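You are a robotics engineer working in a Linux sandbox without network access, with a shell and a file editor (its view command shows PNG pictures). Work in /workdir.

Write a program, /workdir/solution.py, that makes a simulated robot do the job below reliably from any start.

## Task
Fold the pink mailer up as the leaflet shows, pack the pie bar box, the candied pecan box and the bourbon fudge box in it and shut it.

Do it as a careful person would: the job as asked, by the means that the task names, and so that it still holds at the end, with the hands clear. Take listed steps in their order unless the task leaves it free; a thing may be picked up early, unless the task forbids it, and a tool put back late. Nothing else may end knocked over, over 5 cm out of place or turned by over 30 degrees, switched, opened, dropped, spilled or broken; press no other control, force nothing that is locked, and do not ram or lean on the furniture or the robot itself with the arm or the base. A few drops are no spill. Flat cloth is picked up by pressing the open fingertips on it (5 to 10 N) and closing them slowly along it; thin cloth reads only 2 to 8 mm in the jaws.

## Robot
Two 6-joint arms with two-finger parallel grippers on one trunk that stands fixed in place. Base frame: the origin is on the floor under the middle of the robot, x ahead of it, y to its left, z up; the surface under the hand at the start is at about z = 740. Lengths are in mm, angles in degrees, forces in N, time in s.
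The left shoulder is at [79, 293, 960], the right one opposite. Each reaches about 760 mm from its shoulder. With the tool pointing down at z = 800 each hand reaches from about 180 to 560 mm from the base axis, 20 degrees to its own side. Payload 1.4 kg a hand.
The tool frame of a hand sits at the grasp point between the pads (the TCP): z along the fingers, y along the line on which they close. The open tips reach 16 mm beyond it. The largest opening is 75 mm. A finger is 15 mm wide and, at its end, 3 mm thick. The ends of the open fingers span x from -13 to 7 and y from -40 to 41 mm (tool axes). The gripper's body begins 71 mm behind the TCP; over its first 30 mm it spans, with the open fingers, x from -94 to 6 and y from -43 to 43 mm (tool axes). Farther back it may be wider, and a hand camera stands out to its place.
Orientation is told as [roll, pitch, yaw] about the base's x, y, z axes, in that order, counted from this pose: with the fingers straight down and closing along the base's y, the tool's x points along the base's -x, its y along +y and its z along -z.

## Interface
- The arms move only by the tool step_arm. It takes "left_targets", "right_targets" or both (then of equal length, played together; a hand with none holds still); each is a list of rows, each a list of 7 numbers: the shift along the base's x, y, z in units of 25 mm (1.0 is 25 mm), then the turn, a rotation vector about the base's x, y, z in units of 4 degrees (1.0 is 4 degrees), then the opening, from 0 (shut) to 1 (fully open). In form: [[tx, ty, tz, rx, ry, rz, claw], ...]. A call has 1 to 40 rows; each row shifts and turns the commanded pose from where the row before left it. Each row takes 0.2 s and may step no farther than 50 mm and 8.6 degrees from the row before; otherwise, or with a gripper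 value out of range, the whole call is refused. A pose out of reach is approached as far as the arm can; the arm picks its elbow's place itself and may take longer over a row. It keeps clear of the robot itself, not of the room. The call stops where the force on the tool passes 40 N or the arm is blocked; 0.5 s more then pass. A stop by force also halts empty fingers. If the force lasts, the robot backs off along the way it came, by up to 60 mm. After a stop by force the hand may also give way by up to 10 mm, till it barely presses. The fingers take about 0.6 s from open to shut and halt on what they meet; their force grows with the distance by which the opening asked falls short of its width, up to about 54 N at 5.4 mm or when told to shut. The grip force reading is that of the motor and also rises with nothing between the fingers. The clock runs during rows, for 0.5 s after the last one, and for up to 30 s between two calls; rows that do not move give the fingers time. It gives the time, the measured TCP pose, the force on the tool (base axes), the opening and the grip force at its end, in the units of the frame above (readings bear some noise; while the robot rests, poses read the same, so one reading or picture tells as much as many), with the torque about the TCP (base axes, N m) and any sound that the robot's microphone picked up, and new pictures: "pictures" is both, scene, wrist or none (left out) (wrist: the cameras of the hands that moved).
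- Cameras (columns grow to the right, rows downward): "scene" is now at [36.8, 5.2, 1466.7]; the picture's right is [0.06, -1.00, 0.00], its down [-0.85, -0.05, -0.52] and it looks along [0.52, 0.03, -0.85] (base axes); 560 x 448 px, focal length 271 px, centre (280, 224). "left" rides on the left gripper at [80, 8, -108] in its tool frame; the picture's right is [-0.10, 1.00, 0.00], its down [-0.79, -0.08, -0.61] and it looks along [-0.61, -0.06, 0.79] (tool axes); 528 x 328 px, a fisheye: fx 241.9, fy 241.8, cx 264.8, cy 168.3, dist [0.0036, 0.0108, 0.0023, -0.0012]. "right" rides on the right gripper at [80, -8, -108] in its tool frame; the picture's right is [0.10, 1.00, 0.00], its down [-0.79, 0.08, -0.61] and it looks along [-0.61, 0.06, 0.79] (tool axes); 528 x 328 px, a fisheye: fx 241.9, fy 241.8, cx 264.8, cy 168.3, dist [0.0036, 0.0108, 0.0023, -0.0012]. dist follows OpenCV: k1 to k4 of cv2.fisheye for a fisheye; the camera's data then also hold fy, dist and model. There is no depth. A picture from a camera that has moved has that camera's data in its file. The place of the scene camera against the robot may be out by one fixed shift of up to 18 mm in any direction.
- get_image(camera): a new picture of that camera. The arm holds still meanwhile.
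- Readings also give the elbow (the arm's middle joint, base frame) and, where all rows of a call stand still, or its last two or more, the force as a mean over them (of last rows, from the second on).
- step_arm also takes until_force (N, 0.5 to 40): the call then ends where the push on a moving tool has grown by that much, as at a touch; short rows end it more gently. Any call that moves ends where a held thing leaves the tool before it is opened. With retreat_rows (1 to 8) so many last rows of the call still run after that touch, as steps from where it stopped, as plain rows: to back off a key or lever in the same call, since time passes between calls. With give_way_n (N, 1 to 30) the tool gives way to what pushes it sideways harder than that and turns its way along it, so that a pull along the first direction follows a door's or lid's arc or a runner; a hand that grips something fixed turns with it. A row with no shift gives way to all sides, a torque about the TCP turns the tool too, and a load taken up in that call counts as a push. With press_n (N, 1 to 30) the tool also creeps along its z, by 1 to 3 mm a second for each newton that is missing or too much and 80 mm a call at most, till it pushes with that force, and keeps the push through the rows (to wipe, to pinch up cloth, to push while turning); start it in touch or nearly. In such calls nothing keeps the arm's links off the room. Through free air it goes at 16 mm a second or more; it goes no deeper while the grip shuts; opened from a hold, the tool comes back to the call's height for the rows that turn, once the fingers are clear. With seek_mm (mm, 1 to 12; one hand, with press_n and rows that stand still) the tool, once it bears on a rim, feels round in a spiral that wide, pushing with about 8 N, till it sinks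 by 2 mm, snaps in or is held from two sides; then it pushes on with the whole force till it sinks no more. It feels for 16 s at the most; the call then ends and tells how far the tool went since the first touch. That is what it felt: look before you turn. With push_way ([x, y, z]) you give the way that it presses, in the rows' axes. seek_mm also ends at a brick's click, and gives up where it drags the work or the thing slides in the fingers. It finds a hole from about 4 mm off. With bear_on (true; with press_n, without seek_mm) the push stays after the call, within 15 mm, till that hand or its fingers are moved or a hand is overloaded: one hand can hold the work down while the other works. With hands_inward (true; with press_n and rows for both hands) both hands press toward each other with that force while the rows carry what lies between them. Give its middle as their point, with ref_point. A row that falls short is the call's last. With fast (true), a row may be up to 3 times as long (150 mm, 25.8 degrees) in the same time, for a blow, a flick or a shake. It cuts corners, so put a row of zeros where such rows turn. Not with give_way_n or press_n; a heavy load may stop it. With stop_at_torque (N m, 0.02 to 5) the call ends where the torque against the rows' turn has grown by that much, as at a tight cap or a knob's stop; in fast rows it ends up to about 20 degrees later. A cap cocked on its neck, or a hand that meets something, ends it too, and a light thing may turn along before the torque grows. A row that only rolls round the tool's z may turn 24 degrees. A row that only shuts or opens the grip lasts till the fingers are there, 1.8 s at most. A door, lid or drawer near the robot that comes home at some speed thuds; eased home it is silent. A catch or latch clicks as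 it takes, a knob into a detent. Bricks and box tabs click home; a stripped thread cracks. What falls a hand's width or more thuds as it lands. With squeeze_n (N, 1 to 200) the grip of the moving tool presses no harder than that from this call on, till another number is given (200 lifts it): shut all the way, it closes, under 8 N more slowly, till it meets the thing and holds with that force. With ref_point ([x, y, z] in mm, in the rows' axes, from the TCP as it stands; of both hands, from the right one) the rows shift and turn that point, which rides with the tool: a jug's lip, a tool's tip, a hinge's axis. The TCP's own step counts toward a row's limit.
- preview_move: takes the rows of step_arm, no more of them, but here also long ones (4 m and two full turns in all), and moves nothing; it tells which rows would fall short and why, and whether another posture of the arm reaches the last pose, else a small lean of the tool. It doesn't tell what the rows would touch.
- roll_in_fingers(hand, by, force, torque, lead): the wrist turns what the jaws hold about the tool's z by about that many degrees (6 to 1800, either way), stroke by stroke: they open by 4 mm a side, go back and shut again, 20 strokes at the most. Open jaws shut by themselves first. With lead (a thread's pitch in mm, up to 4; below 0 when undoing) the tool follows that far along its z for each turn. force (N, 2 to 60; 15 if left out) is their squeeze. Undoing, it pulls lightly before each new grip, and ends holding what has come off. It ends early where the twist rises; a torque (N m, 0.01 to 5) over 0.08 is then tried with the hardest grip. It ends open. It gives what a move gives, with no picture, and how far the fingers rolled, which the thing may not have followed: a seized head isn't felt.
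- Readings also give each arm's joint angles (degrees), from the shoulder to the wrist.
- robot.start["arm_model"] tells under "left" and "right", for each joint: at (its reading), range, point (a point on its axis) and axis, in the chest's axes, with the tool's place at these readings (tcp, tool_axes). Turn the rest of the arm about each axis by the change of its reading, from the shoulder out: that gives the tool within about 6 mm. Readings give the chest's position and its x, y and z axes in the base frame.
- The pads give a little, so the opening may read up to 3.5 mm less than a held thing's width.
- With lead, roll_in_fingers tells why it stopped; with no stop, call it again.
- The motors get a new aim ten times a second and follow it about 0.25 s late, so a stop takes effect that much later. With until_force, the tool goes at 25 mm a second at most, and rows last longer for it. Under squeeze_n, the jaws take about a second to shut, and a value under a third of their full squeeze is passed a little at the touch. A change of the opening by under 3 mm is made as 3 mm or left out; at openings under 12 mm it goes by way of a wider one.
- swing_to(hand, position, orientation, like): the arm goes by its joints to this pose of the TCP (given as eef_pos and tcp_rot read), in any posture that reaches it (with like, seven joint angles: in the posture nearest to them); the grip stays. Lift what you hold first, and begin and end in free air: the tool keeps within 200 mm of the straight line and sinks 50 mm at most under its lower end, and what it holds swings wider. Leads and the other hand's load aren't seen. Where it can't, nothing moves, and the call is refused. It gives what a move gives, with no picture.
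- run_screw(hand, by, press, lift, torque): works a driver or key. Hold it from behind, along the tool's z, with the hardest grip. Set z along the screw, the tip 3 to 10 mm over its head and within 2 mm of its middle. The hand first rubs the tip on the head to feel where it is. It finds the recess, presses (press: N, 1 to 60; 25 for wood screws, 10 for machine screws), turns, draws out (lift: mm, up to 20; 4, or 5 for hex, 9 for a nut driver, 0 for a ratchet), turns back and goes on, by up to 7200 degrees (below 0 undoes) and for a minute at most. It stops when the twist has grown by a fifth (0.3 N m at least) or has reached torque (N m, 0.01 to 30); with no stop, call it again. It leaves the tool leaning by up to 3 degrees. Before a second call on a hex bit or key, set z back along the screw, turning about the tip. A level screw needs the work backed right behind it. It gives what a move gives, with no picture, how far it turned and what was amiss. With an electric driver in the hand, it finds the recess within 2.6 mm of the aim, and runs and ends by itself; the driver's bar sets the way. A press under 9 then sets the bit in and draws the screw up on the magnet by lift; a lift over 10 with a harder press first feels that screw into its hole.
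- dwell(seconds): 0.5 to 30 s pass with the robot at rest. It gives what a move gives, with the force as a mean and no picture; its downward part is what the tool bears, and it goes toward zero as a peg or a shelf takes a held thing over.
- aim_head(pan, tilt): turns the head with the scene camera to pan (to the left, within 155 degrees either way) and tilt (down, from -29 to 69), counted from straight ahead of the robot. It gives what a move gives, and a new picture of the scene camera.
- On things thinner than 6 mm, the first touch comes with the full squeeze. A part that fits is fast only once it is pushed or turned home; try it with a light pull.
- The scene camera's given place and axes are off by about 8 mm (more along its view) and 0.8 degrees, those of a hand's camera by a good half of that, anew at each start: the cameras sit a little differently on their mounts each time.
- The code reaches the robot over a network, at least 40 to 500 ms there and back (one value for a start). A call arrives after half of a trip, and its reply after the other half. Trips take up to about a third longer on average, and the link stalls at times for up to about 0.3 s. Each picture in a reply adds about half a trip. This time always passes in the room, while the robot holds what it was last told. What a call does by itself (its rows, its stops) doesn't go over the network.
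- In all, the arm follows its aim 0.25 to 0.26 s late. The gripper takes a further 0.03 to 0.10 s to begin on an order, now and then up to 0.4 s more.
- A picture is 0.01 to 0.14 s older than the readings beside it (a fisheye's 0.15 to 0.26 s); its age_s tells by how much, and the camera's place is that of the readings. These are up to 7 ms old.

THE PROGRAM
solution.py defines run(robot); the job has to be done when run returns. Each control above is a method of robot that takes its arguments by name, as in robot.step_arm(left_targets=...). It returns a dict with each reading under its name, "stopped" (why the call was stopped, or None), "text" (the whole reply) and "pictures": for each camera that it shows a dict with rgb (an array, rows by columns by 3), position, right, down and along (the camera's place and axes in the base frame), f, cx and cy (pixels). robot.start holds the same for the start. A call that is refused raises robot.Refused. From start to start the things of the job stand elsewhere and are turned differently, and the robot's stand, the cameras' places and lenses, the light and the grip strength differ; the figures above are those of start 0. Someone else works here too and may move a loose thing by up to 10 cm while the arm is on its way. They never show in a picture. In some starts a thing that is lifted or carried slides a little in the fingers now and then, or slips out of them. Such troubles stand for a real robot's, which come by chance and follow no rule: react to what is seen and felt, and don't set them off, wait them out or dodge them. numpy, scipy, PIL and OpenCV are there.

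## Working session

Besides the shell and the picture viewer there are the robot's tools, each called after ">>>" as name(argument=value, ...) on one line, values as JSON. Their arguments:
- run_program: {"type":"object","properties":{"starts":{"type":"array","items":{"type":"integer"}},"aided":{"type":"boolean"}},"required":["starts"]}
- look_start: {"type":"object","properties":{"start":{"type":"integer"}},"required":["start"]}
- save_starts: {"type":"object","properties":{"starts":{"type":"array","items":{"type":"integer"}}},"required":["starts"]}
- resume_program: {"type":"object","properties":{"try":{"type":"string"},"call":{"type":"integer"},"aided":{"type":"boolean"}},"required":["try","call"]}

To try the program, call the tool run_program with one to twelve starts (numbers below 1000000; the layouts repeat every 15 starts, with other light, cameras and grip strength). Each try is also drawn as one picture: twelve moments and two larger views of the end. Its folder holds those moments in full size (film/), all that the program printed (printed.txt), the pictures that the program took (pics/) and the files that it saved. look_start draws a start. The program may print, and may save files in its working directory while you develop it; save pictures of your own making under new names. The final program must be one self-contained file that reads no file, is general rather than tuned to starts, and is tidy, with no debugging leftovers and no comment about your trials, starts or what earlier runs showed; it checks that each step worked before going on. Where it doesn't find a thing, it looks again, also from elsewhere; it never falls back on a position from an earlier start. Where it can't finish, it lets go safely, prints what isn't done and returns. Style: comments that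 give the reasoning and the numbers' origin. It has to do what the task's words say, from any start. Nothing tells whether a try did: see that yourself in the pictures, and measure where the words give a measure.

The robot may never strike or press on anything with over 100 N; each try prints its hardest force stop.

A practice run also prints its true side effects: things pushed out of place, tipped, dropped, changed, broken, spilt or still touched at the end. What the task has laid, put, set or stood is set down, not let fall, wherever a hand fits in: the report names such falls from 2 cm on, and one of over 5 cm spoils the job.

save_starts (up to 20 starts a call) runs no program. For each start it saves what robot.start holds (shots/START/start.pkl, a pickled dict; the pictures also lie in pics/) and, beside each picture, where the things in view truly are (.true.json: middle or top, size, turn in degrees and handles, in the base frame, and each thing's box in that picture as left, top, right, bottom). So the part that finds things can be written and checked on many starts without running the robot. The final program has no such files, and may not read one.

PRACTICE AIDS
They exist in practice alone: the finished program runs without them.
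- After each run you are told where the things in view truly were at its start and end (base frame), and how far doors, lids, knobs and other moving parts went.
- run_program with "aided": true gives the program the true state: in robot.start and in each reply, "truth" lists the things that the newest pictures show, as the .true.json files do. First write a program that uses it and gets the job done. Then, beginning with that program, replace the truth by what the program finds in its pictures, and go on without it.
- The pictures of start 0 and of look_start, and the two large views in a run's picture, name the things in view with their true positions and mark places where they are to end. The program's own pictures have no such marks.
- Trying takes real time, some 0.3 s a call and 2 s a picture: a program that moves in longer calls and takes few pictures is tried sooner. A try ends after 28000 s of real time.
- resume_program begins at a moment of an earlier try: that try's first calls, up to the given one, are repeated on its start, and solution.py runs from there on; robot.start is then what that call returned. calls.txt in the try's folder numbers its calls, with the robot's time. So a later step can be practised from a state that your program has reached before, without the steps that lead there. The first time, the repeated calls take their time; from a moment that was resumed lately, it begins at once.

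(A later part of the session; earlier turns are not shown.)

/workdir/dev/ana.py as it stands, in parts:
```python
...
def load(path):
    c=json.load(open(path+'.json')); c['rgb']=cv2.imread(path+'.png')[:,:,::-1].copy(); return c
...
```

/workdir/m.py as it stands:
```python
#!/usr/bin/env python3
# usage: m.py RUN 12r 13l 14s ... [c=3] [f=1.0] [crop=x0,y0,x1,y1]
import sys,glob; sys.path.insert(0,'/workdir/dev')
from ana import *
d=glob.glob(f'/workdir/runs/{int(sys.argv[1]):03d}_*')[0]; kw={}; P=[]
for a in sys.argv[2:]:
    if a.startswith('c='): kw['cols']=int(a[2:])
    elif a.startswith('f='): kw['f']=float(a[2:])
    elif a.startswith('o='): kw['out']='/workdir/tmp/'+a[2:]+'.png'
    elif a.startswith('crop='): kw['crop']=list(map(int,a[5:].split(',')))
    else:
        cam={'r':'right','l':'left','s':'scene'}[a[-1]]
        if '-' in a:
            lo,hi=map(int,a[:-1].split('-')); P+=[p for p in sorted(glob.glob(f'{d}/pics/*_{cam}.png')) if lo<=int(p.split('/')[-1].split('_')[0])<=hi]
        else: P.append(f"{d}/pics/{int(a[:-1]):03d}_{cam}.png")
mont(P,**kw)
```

View /workdir/tmp/a.png

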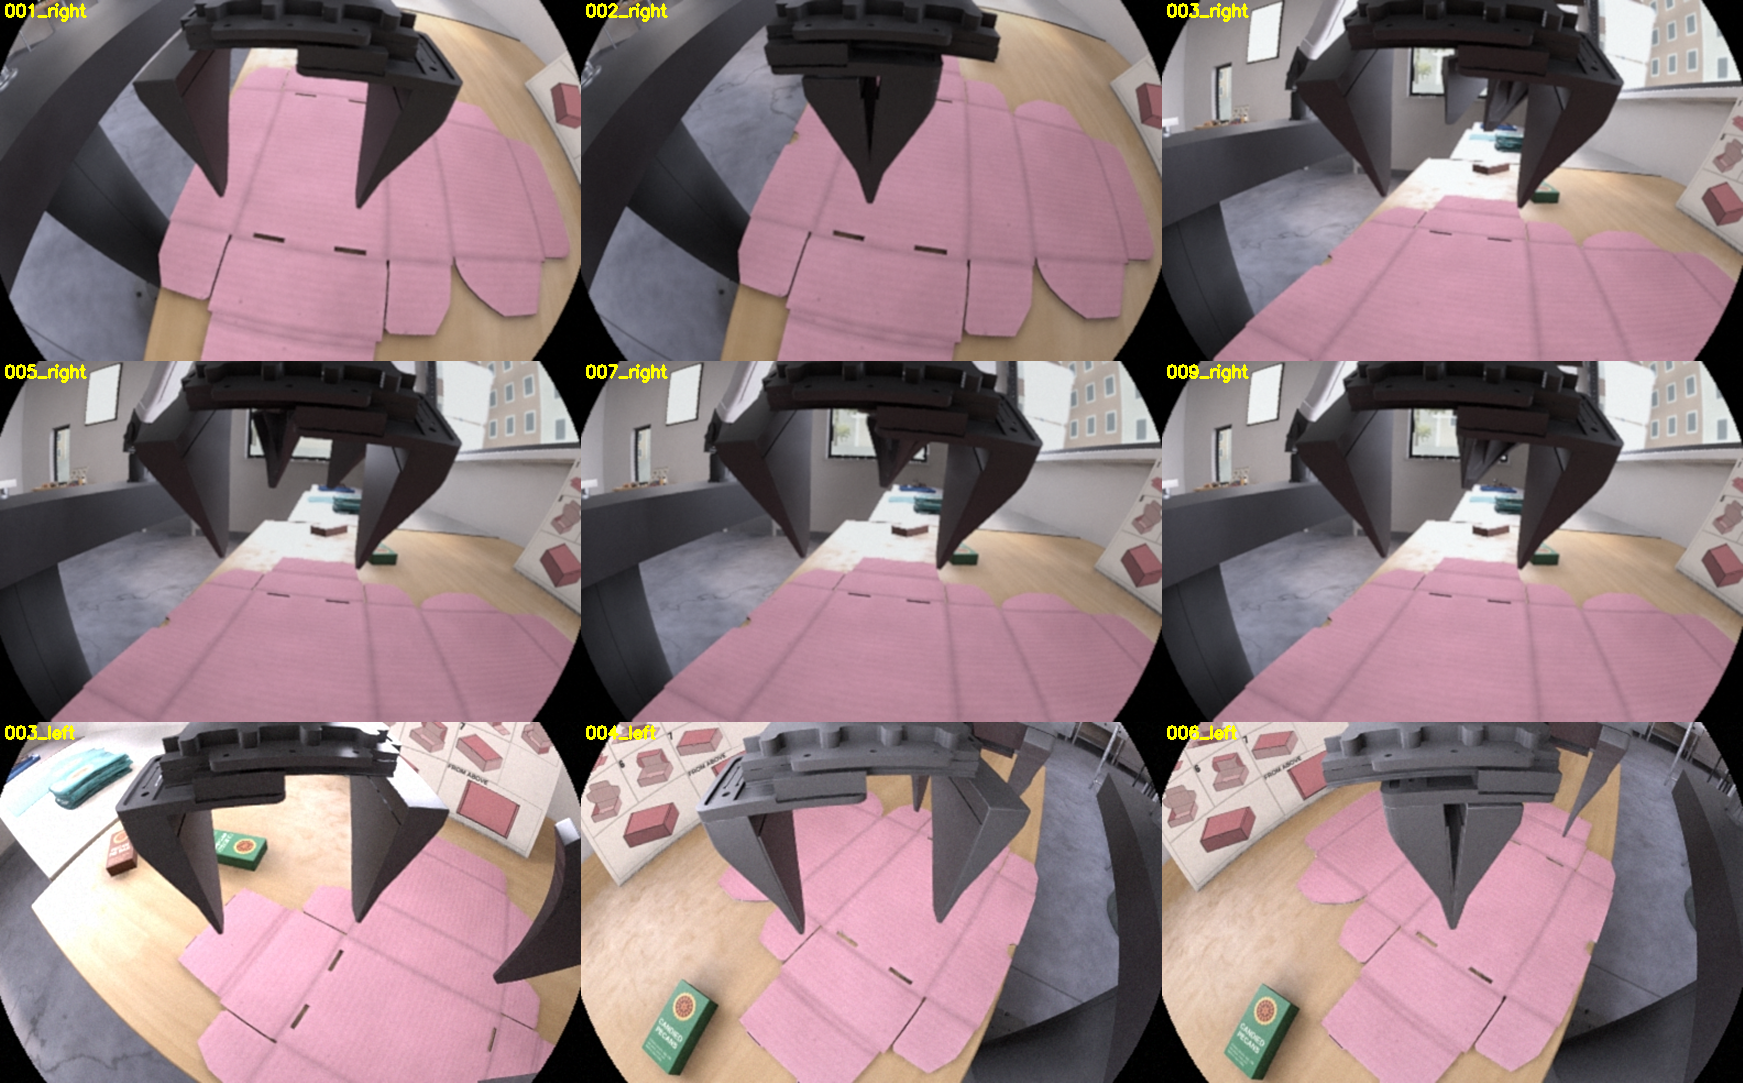

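View /workdir/runs/003_start10/film.png

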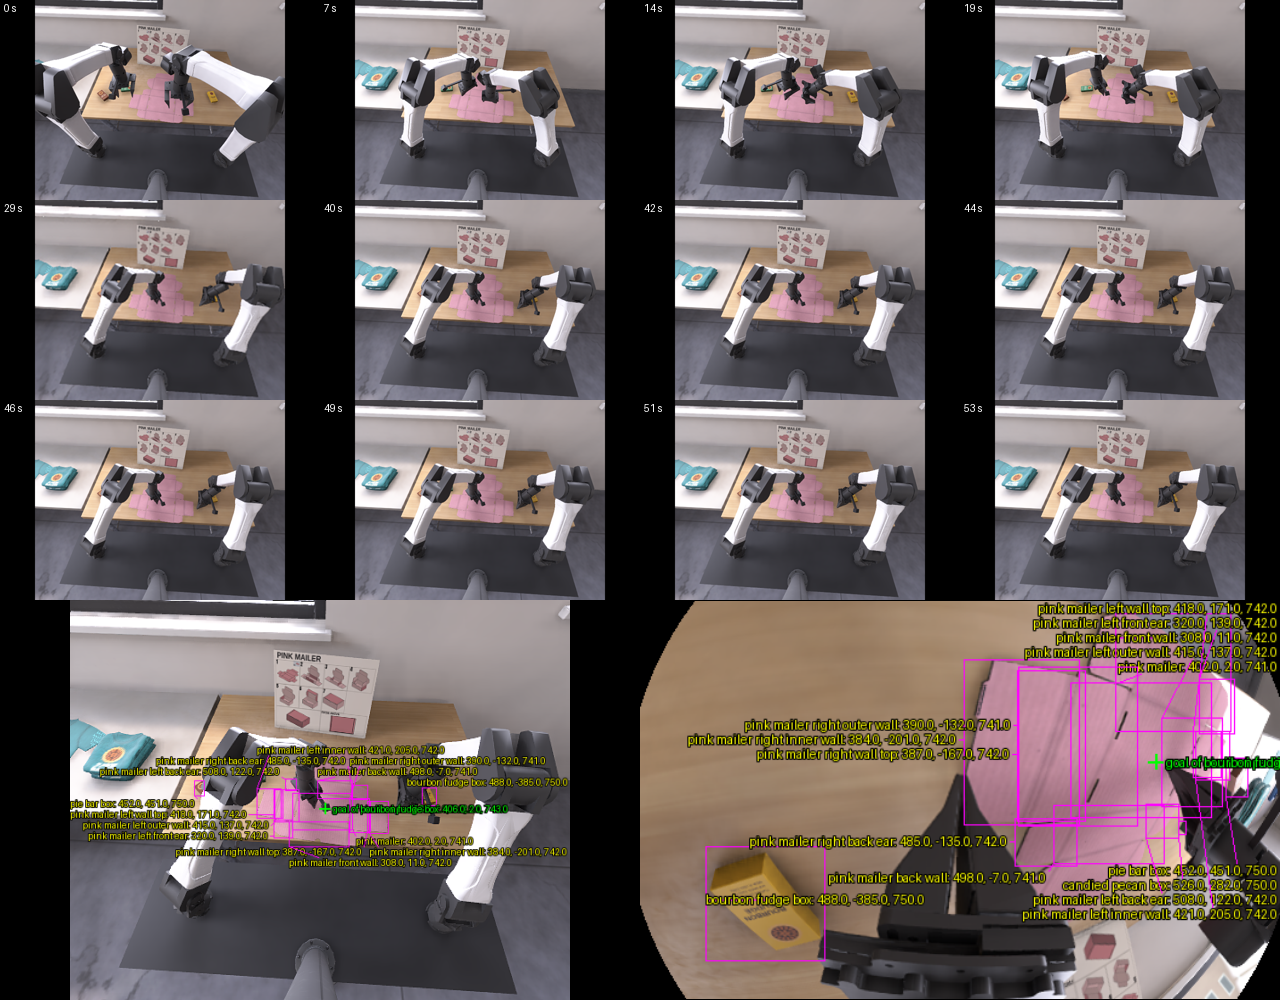

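```bash
cd /workdir; python3 - <<'E'
import pickle
L=pickle.load(open('runs/003_start10/log.pkl','rb'))
print([l for l in L[1]['text'].split('\n') if 'hand' in l])
print([(i,len(r.get('truth',[]))) for i,r in enumerate(L)])
E
cat > dev/lib0.py <<'E'
import numpy as np, cv2, pickle
from scipy.spatial.transform import Rotation as Rot
np.set_printoptions(precision=1, suppress=True, linewidth=200)
R0 = np.diag([-1., 1., -1.])
V = lambda *a: np.array(a, float)
def rpy(r, p, y): return Rot.from_euler('xyz', [r, p, y], degrees=True).as_matrix() @ R0
def torpy(R): return Rot.from_matrix(R @ R0).as_euler('xyz', degrees=True)
def rv(v): return Rot.from_rotvec(np.radians(v)).as_matrix()
def torv(R): return np.degrees(Rot.from_matrix(R).as_rotvec())
def tip(p, R, w=0., s=0):
    """pose with finger s's tip (inner face) at p"""
    return (np.array(p, float) - R @ V(0, s * w / 2, 16), R, w / 75)
SHORT = {'lid':'lid','tuck flap':'tuck','front wall':'F','back wall':'B'}
for sd in ('left','right'):
    for a,b_ in (('inner wall','in'),('wall top','top'),('outer wall','out'),('lid wing','wing'),('back ear','be'),('front ear','fe')): SHORT[sd+' '+a]=sd[0].upper()+b_
class Bot:
    def __init__(s, robot):
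        s.robot = robot; s.r = robot.start; s.log=[]; s.n=0; s.T={}
        s.cmd = {h: [s.pos(h), s.rot(h), s.r[h + '_width'] / 75] for h in ('left', 'right')}
        s.note(s.r)
    def note(s, r):
        for t in r.get('truth', []): s.T[t['name']] = t
    def pos(s, h): return np.array(s.r[h + '_eef_pos'], float)
    def rot(s, h): return rpy(*s.r[h + '_tcp_rot'])
    def F(s, h): return np.array(s.r[h + '_ft_force'], float)
    def tip(s, h, f=0): return s.pos(h) + s.rot(h) @ V(0, f * s.r[h + '_width'] / 2, 16)
    def tr(s):
        o=''
        for t in s.r.get('truth', []):
            if t['name']=='pink mailer': o+=f"M{[int(x) for x in t['centre']]},{t['yaw']:.0f},t{t['tilt']} "
        return o+' '.join(sorted(f"{SHORT[t['name'][12:]]}={t['now']:.0f}" for t in s.r.get('truth', []) if 'now' in t and abs(t['now'])>.5))
    def show(s, tag='', hands=('left', 'right')):
        o=f"{s.n} {tag} "
        for h in hands: o+=f"{h[0]} p={s.pos(h)} e={s.pos(h)-s.cmd[h][0]} F={s.F(h)} w={s.r[h+'_width']} "
        print(o+s.tr(), *[l[:150] for l in s.r['text'].split('\n') if ' hand' in l or 'sound' in l or 'heard' in l])
    def path(s, left=None, right=None, step=25, ang=6, hold=0, tag='', **kw):
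        """left/right: equal-length lists of (p,R,g) waypoints"""
        tg = {h: t for h, t in (('left', left), ('right', right)) if t is not None}
        rows = {h: [] for h in tg}
        for k in range(max(len(t) for t in tg.values())):
            N = 1; d = {}
            for h, ts in tg.items():
                t = ts[min(k, len(ts) - 1)]
                p, R, g = [s.cmd[h][i] if (i >= len(t) or t[i] is None) else t[i] for i in range(3)]
                d[h] = (np.array(p, float) - s.cmd[h][0], torv(R @ s.cmd[h][1].T), s.cmd[h][2], g)
                N = max(N, int(np.ceil(np.linalg.norm(d[h][0]) / step)), int(np.ceil(np.linalg.norm(d[h][1]) / ang)))
                s.cmd[h] = [np.array(p, float), R, g]
            for h, (a, b, g0, g) in d.items():
                rows[h] += [list(map(float, np.r_[a / N / 25, b / N / 4, g0 + (g - g0) * (i + 1) / N])) for i in range(N)]
        for h in rows: rows[h] += [[0, 0, 0, 0, 0, 0, float(s.cmd[h][2])]] * hold
        N = len(rows[h])
        for k in range(0, N, 40):
            kk = dict(kw)
            if k + 40 < N: kk.pop('pictures', None)
            s.r = s.robot.step_arm(**{h + '_targets': v[k:k + 40] for h, v in rows.items()}, **kk); s.n += 1
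            if s.r['stopped']: break
        s.note(s.r); s.show(tag, tg)
        for h in tg:
            if s.r['stopped'] or h + ' hand' in s.r['text']: s.cmd[h][:2] = s.pos(h), s.rot(h)
        s.log.append(s.r)
        return s.r
    def go(s, left=None, right=None, **kw):
        return s.path(None if left is None else [left], None if right is None else [right], **kw)
    def pic(s, cam):
        r = s.robot.get_image(camera=cam); s.n += 1; s.log.append(r); s.note(r); return r
    def save(s): pickle.dump(s.log, open('log.pkl', 'wb'))
E
cat > dev/e3.py <<'E'
def run(robot):
    b = Bot(robot)
    b.go(left=([403, 50, 790], rpy(-10,0,0), 0), right=([385, -270, 800], rpy(0,0,0), 0), tag='over')
    b.go(left=([403, 50, 750],), hold=1, step=10, tag='press')
    ye = -233
    for tilt in (10, 30, 50):
        R = rpy(tilt, 0, -5); w = 30
        P = lambda y, z: tip([382, y, z], R, w, -1)
        b.go(right=P(ye-14, 760), tag=f'tilt{tilt}')
        b.go(right=P(ye-14, 736), step=6, hold=2, tag='touch')
        z0 = b.tip('right', -1)[2] + 0.15 * b.F('right')[2]; print('z0', z0)
        b.go(right=P(ye-14, z0 + 0.5), hold=1, tag='light', pictures='wrist')
        b.go(right=P(ye, z0 + .5), step=3, hold=1, tag='slide', pictures='wrist')
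        b.go(right=P(ye+10, z0 + .5), step=3, hold=1, tag='slide', pictures='wrist')
        b.go(right=P(ye+10, z0 + 12), step=3, hold=1, tag='lift', pictures='wrist')
        b.go(right=P(ye+14, z0 + 25), step=3, hold=1, tag='lift', pictures='wrist')
        b.go(right=P(ye-30, z0 + 30), hold=1, tag='away', pictures='wrist')
    b.save()
E
cat dev/lib0.py dev/kin.py dev/e3.py > solution.py
```

```text
['left hand out of reach, approached as far as the arm can: row 11 (row 11: the arm would meet the other arm; short by 0.0 mm and 6.0 degrees)']
[(0, 16), (1, 16), (2, 16), (3, 16), (4, 16), (5, 16), (6, 16), (7, 16), (8, 16), (9, 16), (10, 16), (11, 16), (12, 16), (13, 16), (14, 16), (15, 16), (16, 16), (17, 16), (18, 16), (19, 16), (20, 16), (21, 16), (22, 16), (23, 16), (24, 16), (25, 16), (26, 16), (27, 16), (28, 16), (29, 16), (30, 16), (31, 16), (32, 16), (33, 16), (34, 16), (35, 16)]
```

>>> run_program(starts=[10], aided=true)

```text
start 10: the program ran to its end; ended at 42 s after 26 calls; force stops 0; side effects: pie box is still touched; picture: runs/004_start10/film.png
truly, at the start (base frame, mm): pink mailer middle [403.0, 2.0, 741.0], turned -95.0 degrees; pie bar box middle [452.0, 451.0, 750.0], turned -39.0 degrees; pink mailer inside top [407.0, 2.0, 743.0], turned -95.0 degrees; candied pecan box middle [526.0, 282.0, 750.0], turned -170.0 degrees; bourbon fudge box middle [488.0, -385.0, 750.0], turned -78.0 degrees; pink mailer left front ear middle [320.0, 139.0, 741.0], turned to -0.0 degrees (shut 90.0, open 0.0); pink mailer left inner wall middle [421.0, 206.0, 741.0], turned to 0.0 degrees (shut 90.0, open 0.0); pink mailer left wall top middle [418.0, 171.0, 741.0], turned to 0.0 degrees (shut 90.0, open 0.0); pink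 mailer left outer wall middle [415.0, 137.0, 741.0], turned to 0.0 degrees (shut 90.0, open 0.0); pink mailer right front ear middle [297.0, -117.0, 741.0], turned to -0.0 degrees (shut 90.0, open 0.0); pink mailer front wall middle [308.0, 11.0, 741.0], turned to 0.0 degrees (shut 90.0, open 0.0); pink mailer left back ear middle [508.0, 122.0, 741.0], turned to 0.0 degrees (shut 90.0, open 0.0); pink mailer right outer wall middle [390.0, -132.0, 741.0], turned to 0.0 degrees (shut 90.0, open 0.0); pink mailer right wall top middle [387.0, -167.0, 741.0], turned to 0.0 degrees (shut 90.0, open 0.0); pink mailer right inner wall middle [384.0, -201.0, 741.0], turned to 0.0 degrees (shut 90.0, open 0.0); pink mailer back wall middle [498.0, -7.0, 741.0], turned to -0.0 degrees (shut 90.0, open 0.0)
truly, at the end (base frame, mm): pink mailer middle [403.0, 2.0, 741.0], turned -95.0 degrees; pie bar box middle [452.0, 451.0, 750.0], turned -39.0 degrees; pink mailer inside top [407.0, 2.0, 743.0], turned -95.0 degrees; candied pecan box middle [526.0, 282.0, 750.0], turned -170.0 degrees; bourbon fudge box middle [488.0, -385.0, 750.0], turned -78.0 degrees; pink mailer left outer wall middle [415.0, 136.0, 741.0], turned to 0.0 degrees (shut 90.0, open 0.0); pink mailer right inner wall middle [384.0, -201.0, 742.0], turned to 0.6 degrees (shut 90.0, open 0.0); pink mailer front wall middle [308.0, 11.0, 741.0], turned to 0.0 degrees (shut 90.0, open 0.0); pink mailer right wall top middle [387.0, -167.0, 742.0], turned to 0.5 degrees (shut 90.0, open 0.0); pink mailer back wall middle [498.0, -7.0, 741.0], turned to 0.0 degrees (shut 90.0, open 0.0); pink mailer left wall top middle [418.0, 171.0, 742.0], turned to -0.0 degrees (shut 90.0, open 0.0); pink mailer left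 front ear middle [320.0, 139.0, 742.0], turned to 0.0 degrees (shut 90.0, open 0.0); pink mailer left back ear middle [508.0, 122.0, 741.0], turned to 0.0 degrees (shut 90.0, open 0.0); pink mailer right outer wall middle [390.0, -132.0, 741.0], turned to -0.0 degrees (shut 90.0, open 0.0); pink mailer left inner wall middle [421.0, 205.0, 742.0], turned to -0.0 degrees (shut 90.0, open 0.0); pink mailer right back ear middle [485.0, -135.0, 742.0], turned to 0.0 degrees (shut 90.0, open 0.0)
truly, parts that move: pink mailer left front ear turns from 90 (shut) to 0 (open) degrees: -0 at the start, -0 to -0 on the way, 0 at the end; pink mailer left inner wall turns from 90 (shut) to 0 (open) degrees: 0 at the start, 0 to 0 on the way, -0 at the end; pink mailer left wall top turns from 90 (shut) to 0 (open) degrees: 0 at the start, 0 to 0 on the way, -0 at the end; pink mailer left outer wall turns from 90 (shut) to 0 (open) degrees: 0 at the start, 0 to 0 on the way, 0 at the end; pink mailer right front ear turns from 90 (shut) to 0 (open) degrees: -0 at the start, -0 to -0 on the way, 0 at the end; pink mailer front wall turns from 90 (shut) to 0 (open) degrees: 0 at the start, 0 to 0 on the way, 0 at the end; pink mailer left back ear turns from 90 (shut) to 0 (open) degrees: 0 at the start, 0 to 0 on the way, 0 at the end; pink mailer right outer wall turns from 90 (shut) to 0 (open) degrees: 0 at the start, 0 to 9.2 on the way, -0 at the end
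 M[403, 2, 741],-95,t0 
z0 740.2916772080381
5 light r p=[ 383.3 -236.4  758.6] e=[ 0.3 -1.3 -0.6] F=[ 1.5  0.7 -1. ] w=29.7 M[403, 2, 741],-95,t0 
6 slide r p=[ 383.3 -223.5  759.8] e=[ 0.3 -2.4  0.6] F=[-1.3  0.1  0.6] w=29.7 M[403, 2, 741],-95,t0 
7 slide r p=[ 382.9 -215.   759.8] e=[-0.1 -3.9  0.6] F=[-2.5 -2.5  1.1] w=29.7 M[403, 2, 741],-95,t0 
8 lift r p=[ 383.4 -213.1  769.8] e=[ 0.4 -2.  -0.9] F=[ 1.2 -0.2 -0.5] w=29.7 M[403, 2, 741],-95,t0 
9 lift r p=[ 383.3 -208.4  782.8] e=[ 0.3 -1.3 -0.9] F=[ 0.1  0.3 -1.3] w=29.7 M[403, 2, 741],-95,t0 
10 away r p=[ 384.6 -251.8  787.9] e=[ 1.6 -0.7 -0.8] F=[ 0.9  0.  -0.4] w=29.7 M[403, 2, 741],-95,t0 
11 tilt30 r p=[ 381.1 -241.5  782.9] e=[-1.3  0.5  1.5] F=[-1.2  1.4  1.3] w=29.7 M[403, 2, 741],-95,t0 
12 touch r p=[ 381.9 -241.5  761.6] e=[-0.5  0.5  4.2] F=[-1.6 -0.2  6.4] w=29.7 M[403, 2, 741],-95,t0 
z0 741.2874006852112
13 light r p=[ 381.3 -241.1  763.5] e=[-1.1  0.9  0.4] F=[ 3.4 -1.2 -2.2] w=29.7 M[403, 2, 741],-95,t0 
14 slide r p=[ 381.6 -229.4  763.5] e=[-0.8 -1.4  0.4] F=[0.5 0.4 0.1] w=29.7 M[403, 2, 741],-95,t0 
15 slide r p=[ 381.7 -223.   762.9] e=[-0.7 -5.  -0.2] F=[ 2.2 -4.8  0.7] w=30.1 M[403, 2, 741],-95,t0 
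16 lift r p=[ 382.5 -220.1  773. ] e=[ 0.1 -2.1 -1.6] F=[-0.2  0.1 -1.9] w=29.7 M[403, 2, 741],-95,t0 Rin=1 Rtop=1
17 lift r p=[ 382.9 -216.   786. ] e=[ 0.5 -2.  -1.6] F=[-0.2 -0.4 -0.8] w=29.7 M[403, 2, 741],-95,t0 Rin=1 Rtop=1
18 away r p=[ 382.8 -259.   793.6] e=[ 0.4 -1.   1. ] F=[-2.4 -0.3  0.7] w=29.7 M[403, 2, 741],-95,t0 Rin=1 Rtop=1
19 tilt50 r p=[ 382.7 -250.5  783.2] e=[ 0.9 -0.9  1.4] F=[-2.2  0.2  1.6] w=29.7 M[403, 2, 741],-95,t0 Rin=1 Rtop=1
20 touch r p=[ 381.3 -248.9  762.7] e=[-0.5  0.7  4.9] F=[-2.5  0.7  3. ] w=29.7 M[403, 2, 741],-95,t0 Rin=1 Rtop=1
z0 741.5153097210892
21 light r p=[ 382.3 -249.   765.1] e=[0.5 0.6 1.3] F=[ 1.9 -0.6 -1.3] w=29.7 M[403, 2, 741],-95,t0 Rin=1 Rtop=1
22 slide r p=[ 381.6 -235.4  764.4] e=[-0.2  0.2  0.6] F=[ 2.  -1.  -1.6] w=29.7 M[403, 2, 741],-95,t0 Rin=1 Rtop=1
23 slide r p=[ 381.9 -227.3  763.8] e=[ 0.1 -1.7  0. ] F=[ 3.  -4.7  1.6] w=29.7 M[403, 2, 741],-95,t0 Rin=1 Rout=2 Rtop=1
24 lift r p=[ 381.7 -226.2  772.9] e=[-0.1 -0.6 -2.4] F=[ 1.9 -1.7 -2.3] w=29.7 M[403, 2, 741],-95,t0 Rin=2 Rout=5 Rtop=2
25 lift r p=[ 382.4 -223.8  786.4] e=[ 0.6 -2.2 -1.9] F=[ 1.  -1.8 -2.2] w=29.7 M[403, 2, 741],-95,t0 Rin=4 Rout=9 Rtop=4
26 away r p=[ 382.2 -265.5  796. ] e=[0.4 0.1 2.7] F=[-2.5  1.4  1. ] w=29.7 M[403, 2, 741],-95,t0 Rin=1
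```

```bash
cd /workdir; ./m.py 4 7r 15r 22-26r c=3 f=1.0
```

```text
missing /workdir/runs/004_start10/pics/015_right.png[ WARN:0@0.043] global loadsave.cpp:275 findDecoder imread_('/workdir/runs/004_start10/pics/015_right.png'): can't open/read file: check file path/integrity
```

View /workdir/tmp/a.png

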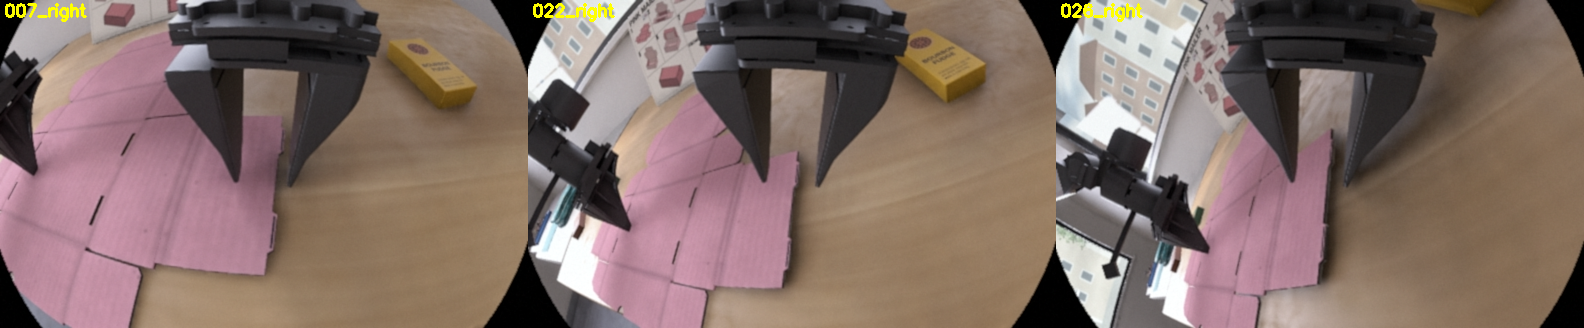

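```bash
cd /workdir; ls runs/004_start10/pics | grep png | tr '\n' ' '; cat > m.py <<'E'
#!/usr/bin/env python3
# usage: m.py RUN 12r 13l 14-20s ... [c=3] [f=1.0] [crop=x0,y0,x1,y1]   (numbers: calls in log.pkl)
import sys,glob,pickle,cv2,numpy as np
d=glob.glob(f'/workdir/runs/{int(sys.argv[1]):03d}_*')[0]; cols=3; f=1.; crop=None; out='a'; P=[]
L=pickle.load(open(d+'/log.pkl','rb'))
def dec(p):
    im=p['rgb']
    return cv2.imdecode(im,1) if im.ndim==1 else im[:,:,::-1].copy()
for a in sys.argv[2:]:
    if a.startswith('c='): cols=int(a[2:])
    elif a.startswith('f='): f=float(a[2:])
    elif a.startswith('o='): out=a[2:]
    elif a.startswith('crop='): crop=list(map(int,a[5:].split(',')))
    else:
        num=a.rstrip('rls'); lo,hi=(map(int,num.split('-')) if '-' in num else (int(num),)*2)
        for i,r in enumerate(L):
            n=r.get('n',i+1)
            for ch in a[len(num):]:
                cam={'r':'right','l':'left','s':'scene'}[ch]
                if lo<=n<=hi and cam in (r.get('pictures') or {}): P.append((f"{n}{ch} {r.get('tag','')}",dec(r['pictures'][cam])))
ims=[]
for name,im in P:
    if im.shape[0]==328: im=cv2.rotate(im,cv2.ROTATE_180)
    else:
        c=crop or (140,110,420,330); im=im[c[1]:c[3],c[0]:c[2]]
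    s=528*f/im.shape[1]; im=cv2.resize(im,None,fx=s,fy=s,interpolation=cv2.INTER_CUBIC if s>1 else cv2.INTER_AREA)
    cv2.putText(im,name,(4,16),0,.55,(0,255,255),2); ims.append(im)
rows=[]; W=ims[0].shape[1]
for k in range(0,len(ims),cols):
    r=ims[k:k+cols]; H=max(i.shape[0] for i in r); row=np.zeros((H,W*cols,3),np.uint8)
    for j,i in enumerate(r): row[:i.shape[0],j*W:j*W+min(W,i.shape[1])]=i[:,:W]
    rows.append(row)
cv2.imwrite(f'/workdir/tmp/{out}.png',np.vstack(rows))
E
./m.py 4 7r 15r 22-25r c=3 f=1.0
```

```text
000_left.png 000_right.png 000_scene.png 006_right.png 007_right.png 008_right.png 010_right.png 011_right.png 012_right.png 016_right.png 017_right.png 018_right.png 020_right.png 021_right.png 022_right.png 026_right.png 027_right.png 028_right.png 030_right.png 031_right.png 032_right.png 
```

View /workdir/tmp/a.png

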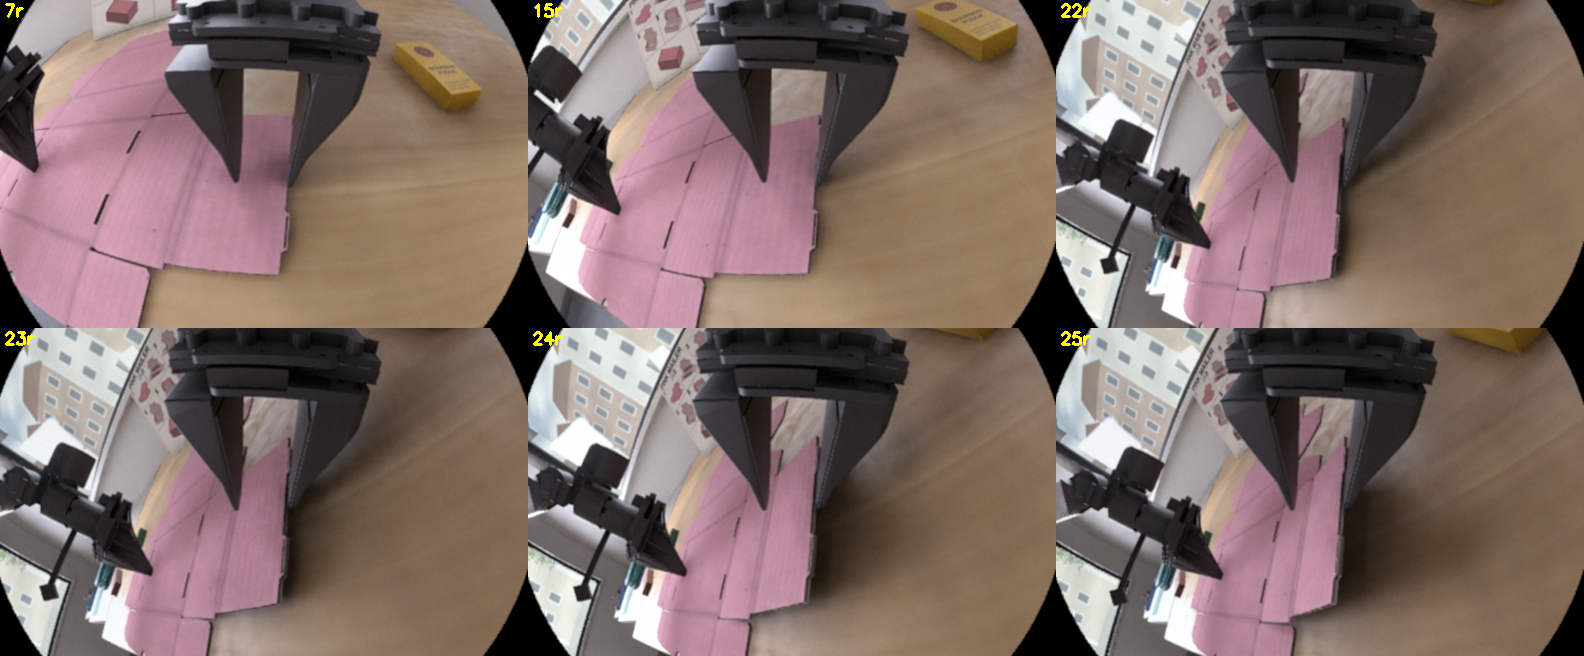

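```bash
cd /workdir; python3 - <<'E'
s=open('dev/lib0.py').read()
s=s.replace("        s.log.append(s.r)\n        return s.r","        s.keep(s.r, tag)\n        return s.r")
s=s.replace("s.n += 1; s.log.append(r); s.note(r); return r","s.n += 1; s.keep(r, ''); s.note(r); return r\n    def keep(s, r, tag):\n        d = dict(r); d['n'] = s.n; d['tag'] = tag; s.log.append(d)")
s=s.replace("""o+=f"{h[0]} p={s.pos(h)} e={s.pos(h)-s.cmd[h][0]} F={s.F(h)} w={s.r[h+'_width']} \"""","""o+=f"{h[0]} e={s.pos(h)-s.cmd[h][0]} F={s.F(h)} \"""")
open('dev/lib0.py','w').write(s)
E
cat > dev/e4.py <<'E'
def run(robot):
    b = Bot(robot)
    m = b.T['pink mailer']; Z = rv([0,0,m['yaw']+90]); O = V(*m['centre'][:2], 740)
    W = lambda x, y, z: O + Z @ V(x, y, z)
    b.go(left=(W(0, 85, 50), rpy(-25,0,0), 0), right=(W(0,-270,60), rpy(30,0,0), 0), tag='over')
    b.go(left=(W(0, 85, 8),), hold=1, step=10, tag='press')
    def P(y, z, tilt=50, w=30): return tip(W(0, y, z), Z @ rpy(tilt, 0, 0), w, -1)
    def A(th, r, w=30, el=None): return P(-103 - r*np.cos(np.radians(th)), 1 + r*np.sin(np.radians(th)), 90 - max(th, 40), w)
    b.go(right=P(-248, 15)); b.go(right=P(-248, -4), step=6, hold=2)
    z0 = b.tip('right', -1)[2] + 0.15 * b.F('right')[2] - 740; print('z0', z0)
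    b.go(right=P(-248, z0), hold=1)
    b.go(right=P(-222, z0), step=3, hold=1, tag='slide')
    b.path(right=[P(-218, z0+8), P(-205, z0+15)], step=4, tag='under', pictures='wrist')
    b.path(right=[A(20, 90), A(35, 70, 50), A(45, 55, 75)], step=8, tag='45', pictures='both')
    th = 45
    for mx in (70, 100, 125, 150):
        b.path(right=[A(t, 55, 75) for t in np.linspace(th, mx, 8)], hold=2, tag=f'max{mx}', pictures='both')
        th = mx
        for k in range(3):
            b.path(right=[A(t, 55, 75) for t in np.linspace(th, th-15, 3)], hold=2, tag=f'back{th-15}'); th -= 15
    b.go(right=A(th, 200, 75), tag='out', pictures='both')
    for k in range(3):
        b.r = robot.dwell(seconds=5); b.show('dwell', ())
    b.save()
E
cat dev/lib0.py dev/kin.py dev/e4.py > solution.py
```

```text
(no output)
```

>>> run_program(starts=[10], aided=true)

```text
start 10: the program ran to its end; ended at 66 s after 28 calls; force stops 0; side effects: pie box is still touched; picture: runs/005_start10/film.png
truly, at the start (base frame, mm): pink mailer middle [403.0, 2.0, 741.0], turned -95.0 degrees; pie bar box middle [452.0, 451.0, 750.0], turned -39.0 degrees; pink mailer inside top [407.0, 2.0, 743.0], turned -95.0 degrees; candied pecan box middle [526.0, 282.0, 750.0], turned -170.0 degrees; bourbon fudge box middle [488.0, -385.0, 750.0], turned -78.0 degrees; pink mailer left front ear middle [320.0, 139.0, 741.0], turned to -0.0 degrees (shut 90.0, open 0.0); pink mailer left inner wall middle [421.0, 206.0, 741.0], turned to 0.0 degrees (shut 90.0, open 0.0); pink mailer left wall top middle [418.0, 171.0, 741.0], turned to 0.0 degrees (shut 90.0, open 0.0); pink mailer left outer wall middle [415.0, 137.0, 741.0], turned to 0.0 degrees (shut 90.0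, open 0.0); pink mailer right front ear middle [297.0, -117.0, 741.0], turned to -0.0 degrees (shut 90.0, open 0.0); pink mailer front wall middle [308.0, 11.0, 741.0], turned to 0.0 degrees (shut 90.0, open 0.0); pink mailer left back ear middle [508.0, 122.0, 741.0], turned to 0.0 degrees (shut 90.0, open 0.0); pink mailer right outer wall middle [390.0, -132.0, 741.0], turned to 0.0 degrees (shut 90.0, open 0.0); pink mailer right wall top middle [387.0, -167.0, 741.0], turned to 0.0 degrees (shut 90.0, open 0.0); pink mailer right inner wall middle [384.0, -201.0, 741.0], turned to 0.0 degrees (shut 90.0, open 0.0); pink mailer back wall middle [498.0, -7.0, 741.0], turned to -0.0 degrees (shut 90.0, open 0.0)
truly, at the end (base frame, mm): pink mailer middle [403.0, 8.0, 741.0], turned -95.0 degrees; pie bar box middle [452.0, 451.0, 750.0], turned -39.0 degrees; pink mailer inside top [407.0, 7.0, 743.0], turned -95.0 degrees; candied pecan box middle [526.0, 282.0, 750.0], turned -170.0 degrees; bourbon fudge box middle [488.0, -385.0, 750.0], turned -78.0 degrees; pink mailer left outer wall middle [415.0, 142.0, 742.0], turned to 0.1 degrees (shut 90.0, open 0.0); pink mailer left wall top middle [418.0, 177.0, 742.0], turned to -0.1 degrees (shut 90.0, open 0.0); pink mailer right outer wall middle [391.0, -127.0, 742.0], turned to 0.1 degrees (shut 90.0, open 0.0); pink mailer left back ear middle [508.0, 127.0, 742.0], turned to 0.3 degrees (shut 90.0, open 0.0); pink mailer left front ear middle [321.0, 144.0, 742.0], turned to 0.3 degrees (shut 90.0, open 0.0); pink mailer left inner wall middle [421.0, 211.0, 742.0], turned to -0.0 degrees (shut 90.0, open 0.0); pink mailer back wall middle [498.0, -1.0, 741.0], turned to 0.0 degrees (shut 90.0, open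 0.0); pink mailer front wall middle [308.0, 16.0, 742.0], turned to 0.3 degrees (shut 90.0, open 0.0); pink mailer right wall top middle [388.0, -161.0, 742.0], turned to 0.1 degrees (shut 90.0, open 0.0); pink mailer right back ear middle [485.0, -129.0, 742.0], turned to 0.4 degrees (shut 90.0, open 0.0); pink mailer right front ear middle [298.0, -112.0, 742.0], turned to -0.0 degrees (shut 90.0, open 0.0)
truly, parts that move: pink mailer left front ear turns from 90 (shut) to 0 (open) degrees: -0 at the start, -0 to 0.3 on the way, 0.3 at the end; pink mailer left inner wall turns from 90 (shut) to 0 (open) degrees: 0 at the start, 0 to 0 on the way, -0 at the end; pink mailer left wall top turns from 90 (shut) to 0 (open) degrees: 0 at the start, -0.1 to 0 on the way, -0.1 at the end; pink mailer left outer wall turns from 90 (shut) to 0 (open) degrees: 0 at the start, 0 to 0.4 on the way, 0.1 at the end; pink mailer right front ear turns from 90 (shut) to 0 (open) degrees: -0 at the start, -0 to -0 on the way, -0 at the end; pink mailer front wall turns from 90 (shut) to 0 (open) degrees: 0 at the start, 0 to 0.3 on the way, 0.3 at the end; pink mailer left back ear turns from 90 (shut) to 0 (open) degrees: 0 at the start, 0 to 0.3 on the way, 0.3 at the end; pink mailer right outer wall turns from 90 (shut) to 0 (open) degrees: 0 at the start, 0 to 0.1 on the way, 0.1 at the end
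,-95,t0 Rin=4 Rtop=3
9 max70 r e=[ 1.3 -0.5  3.4] F=[ 0.8 -0.4  5.2] M[404, 15, 741],-95,t0 Rin=114 Rtop=7
10 back55 r e=[ 0.1 -0.7  0.1] F=[ 3.5 -0.6  0.5] M[404, 13, 741],-95,t0 Rin=114 Rtop=6
11 back40 r e=[0.5 0.2 2.1] F=[-3.3 -1.2  2.7] M[404, 13, 741],-95,t0 Rin=110 Rtop=5
12 back25 r e=[0.1 0.3 2.8] F=[ 0.  -1.8  2.4] M[404, 12, 741],-95,t0 Rin=106 Rtop=5
13 max100 r e=[1.2 1.5 1. ] F=[-2.8 -1.5  0.8] M[403, 11, 741],-95,t0 Rin=62
14 back85 r e=[ 0.8 -0.4 -0.9] F=[2.8 1.8 0. ] M[403, 10, 741],-95,t0 Rin=62
15 back70 r e=[ 0.6  0.5 -0.8] F=[ 2.6  2.  -1.4] M[403, 10, 741],-95,t0 Rin=62
16 back55 r e=[ 0.8 -0.3 -0.4] F=[1.2 0.9 0.9] M[403, 10, 741],-95,t0 Rin=62
17 max125 r e=[ 7.6 -1.7 11.8] F=[-6.8 -7.3 -0.9] M[403, 9, 741],-95,t0  right hand out of reach, approached as far as the arm can: row 13 (row 13: joint 4 at its end (1 is at the shoulder); short by 4.0 mm and 3.0 degrees)
18 back110 r e=[ 4.7  6.5 -7.1] F=[-4.5 -4.  -0.4] M[403, 9, 741],-95,t0  right hand out of reach, approached as far as the arm can: row 1 (row 1: joint 4 at its end (1 is at the shoulder); short by 4.0 mm and 5.0 degrees)
19 back95 r e=[-5.7 -5.9  2.4] F=[ 3.9  3.  -0.1] M[403, 9, 741],-95,t0 Rin=62
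20 back80 r e=[-5.3 -6.4  2.4] F=[ 3.6  2.1 -1.2] M[403, 9, 741],-95,t0 Rin=62
21 max150 r e=[ -4.3 -22.1  48.6] F=[ 4.6  4.2 -1.6] M[403, 8, 741],-95,t0  right hand out of reach, approached as far as the arm can: row 8 (row 8: joint 4 at its end (1 is at the shoulder); short by 5.0 mm and 3.0 degrees)
22 back135 r e=[ -3.3 -17.8  27.1] F=[-4.9 -4.5 -0.4] M[403, 8, 741],-95,t0  right hand out of reach, approached as far as the arm can: row 1 (row 1: joint 4 at its end (1 is at the shoulder); short by 6.0 mm and 5.0 degrees)
23 back120 r e=[-2.7 -9.3  6.4] F=[-6.1 -6.3  0.2] M[403, 8, 741],-95,t0  right hand out of reach, approached as far as the arm can: row 1 (row 1: joint 4 at its end (1 is at the shoulder); short by 8.0 mm and 5.0 degrees)
24 back105 r e=[ -2.5   3.8 -10.3] F=[1.4 0.6 0.4] M[403, 8, 741],-95,t0  right hand out of reach, approached as far as the arm can: row 1 (row 1: joint 4 at its end (1 is at the shoulder); short by 6.0 mm and 3.0 degrees)
25 out r e=[  -5.2  -32.3 -143.9] F=[-2.2 -3.  -1.1] M[403, 8, 741],-95,t0  right hand out of reach, approached as far as the arm can: row 1 (row 1: joint 4 at its end (1 is at the shoulder); short by 12.0 mm and 0.0 degrees)
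25 dwell M[403, 8, 741],-95,t0 
25 dwell M[403, 8, 741],-95,t0 
25 dwell M[403, 8, 741],-95,t0
```

```bash
cd /workdir; head -10 runs/005_start10/printed.txt | cut -c1-170; ./m.py 5 7r 8rs 9rs 13r c=3 f=1.0
```

```text
1 over l e=[-0.5  0.8 -0.1] F=[-4.1  2.6  1.9] r e=[ 0.8 -1.   0.2] F=[-4.   1.5  0.8] M[403, 2, 741],-95,t0 
2 press l e=[-1.6  1.   8.1] F=[-1.3  6.5 16. ] M[403, 2, 741],-95,t0 
3  r e=[ 0.2 -0.6  0.6] F=[0.8 0.2 0.9] M[403, 2, 741],-95,t0 
4  r e=[-1.3  0.9  4.5] F=[-2.1 -1.8  7.3] M[403, 2, 741],-95,t0 
z0 1.7557095769253692
5  r e=[-1.4  1.4  1. ] F=[ 1.9 -0.8 -1.6] M[403, 2, 741],-95,t0 
6 slide r e=[-1.7 -8.3 -0.4] F=[ -0.2 -15.1   9.5] M[403, 2, 741],-95,t0 
7 under r e=[ -1.8 -20.  -13.9] F=[  0.1 -17.7   4.2] M[403, 4, 741],-95,t0 
8 45 r e=[ -2.5 -53.8 -36.2] F=[ -3.7 -25.3   0.4] M[405, 18, 741],-95,t0 Rin=4 Rtop=3
9 max70 r e=[ 1.3 -0.5  3.4] F=[ 0.8 -0.4  5.2] M[404, 15, 741],-95,t0 Rin=114 Rtop=7
```

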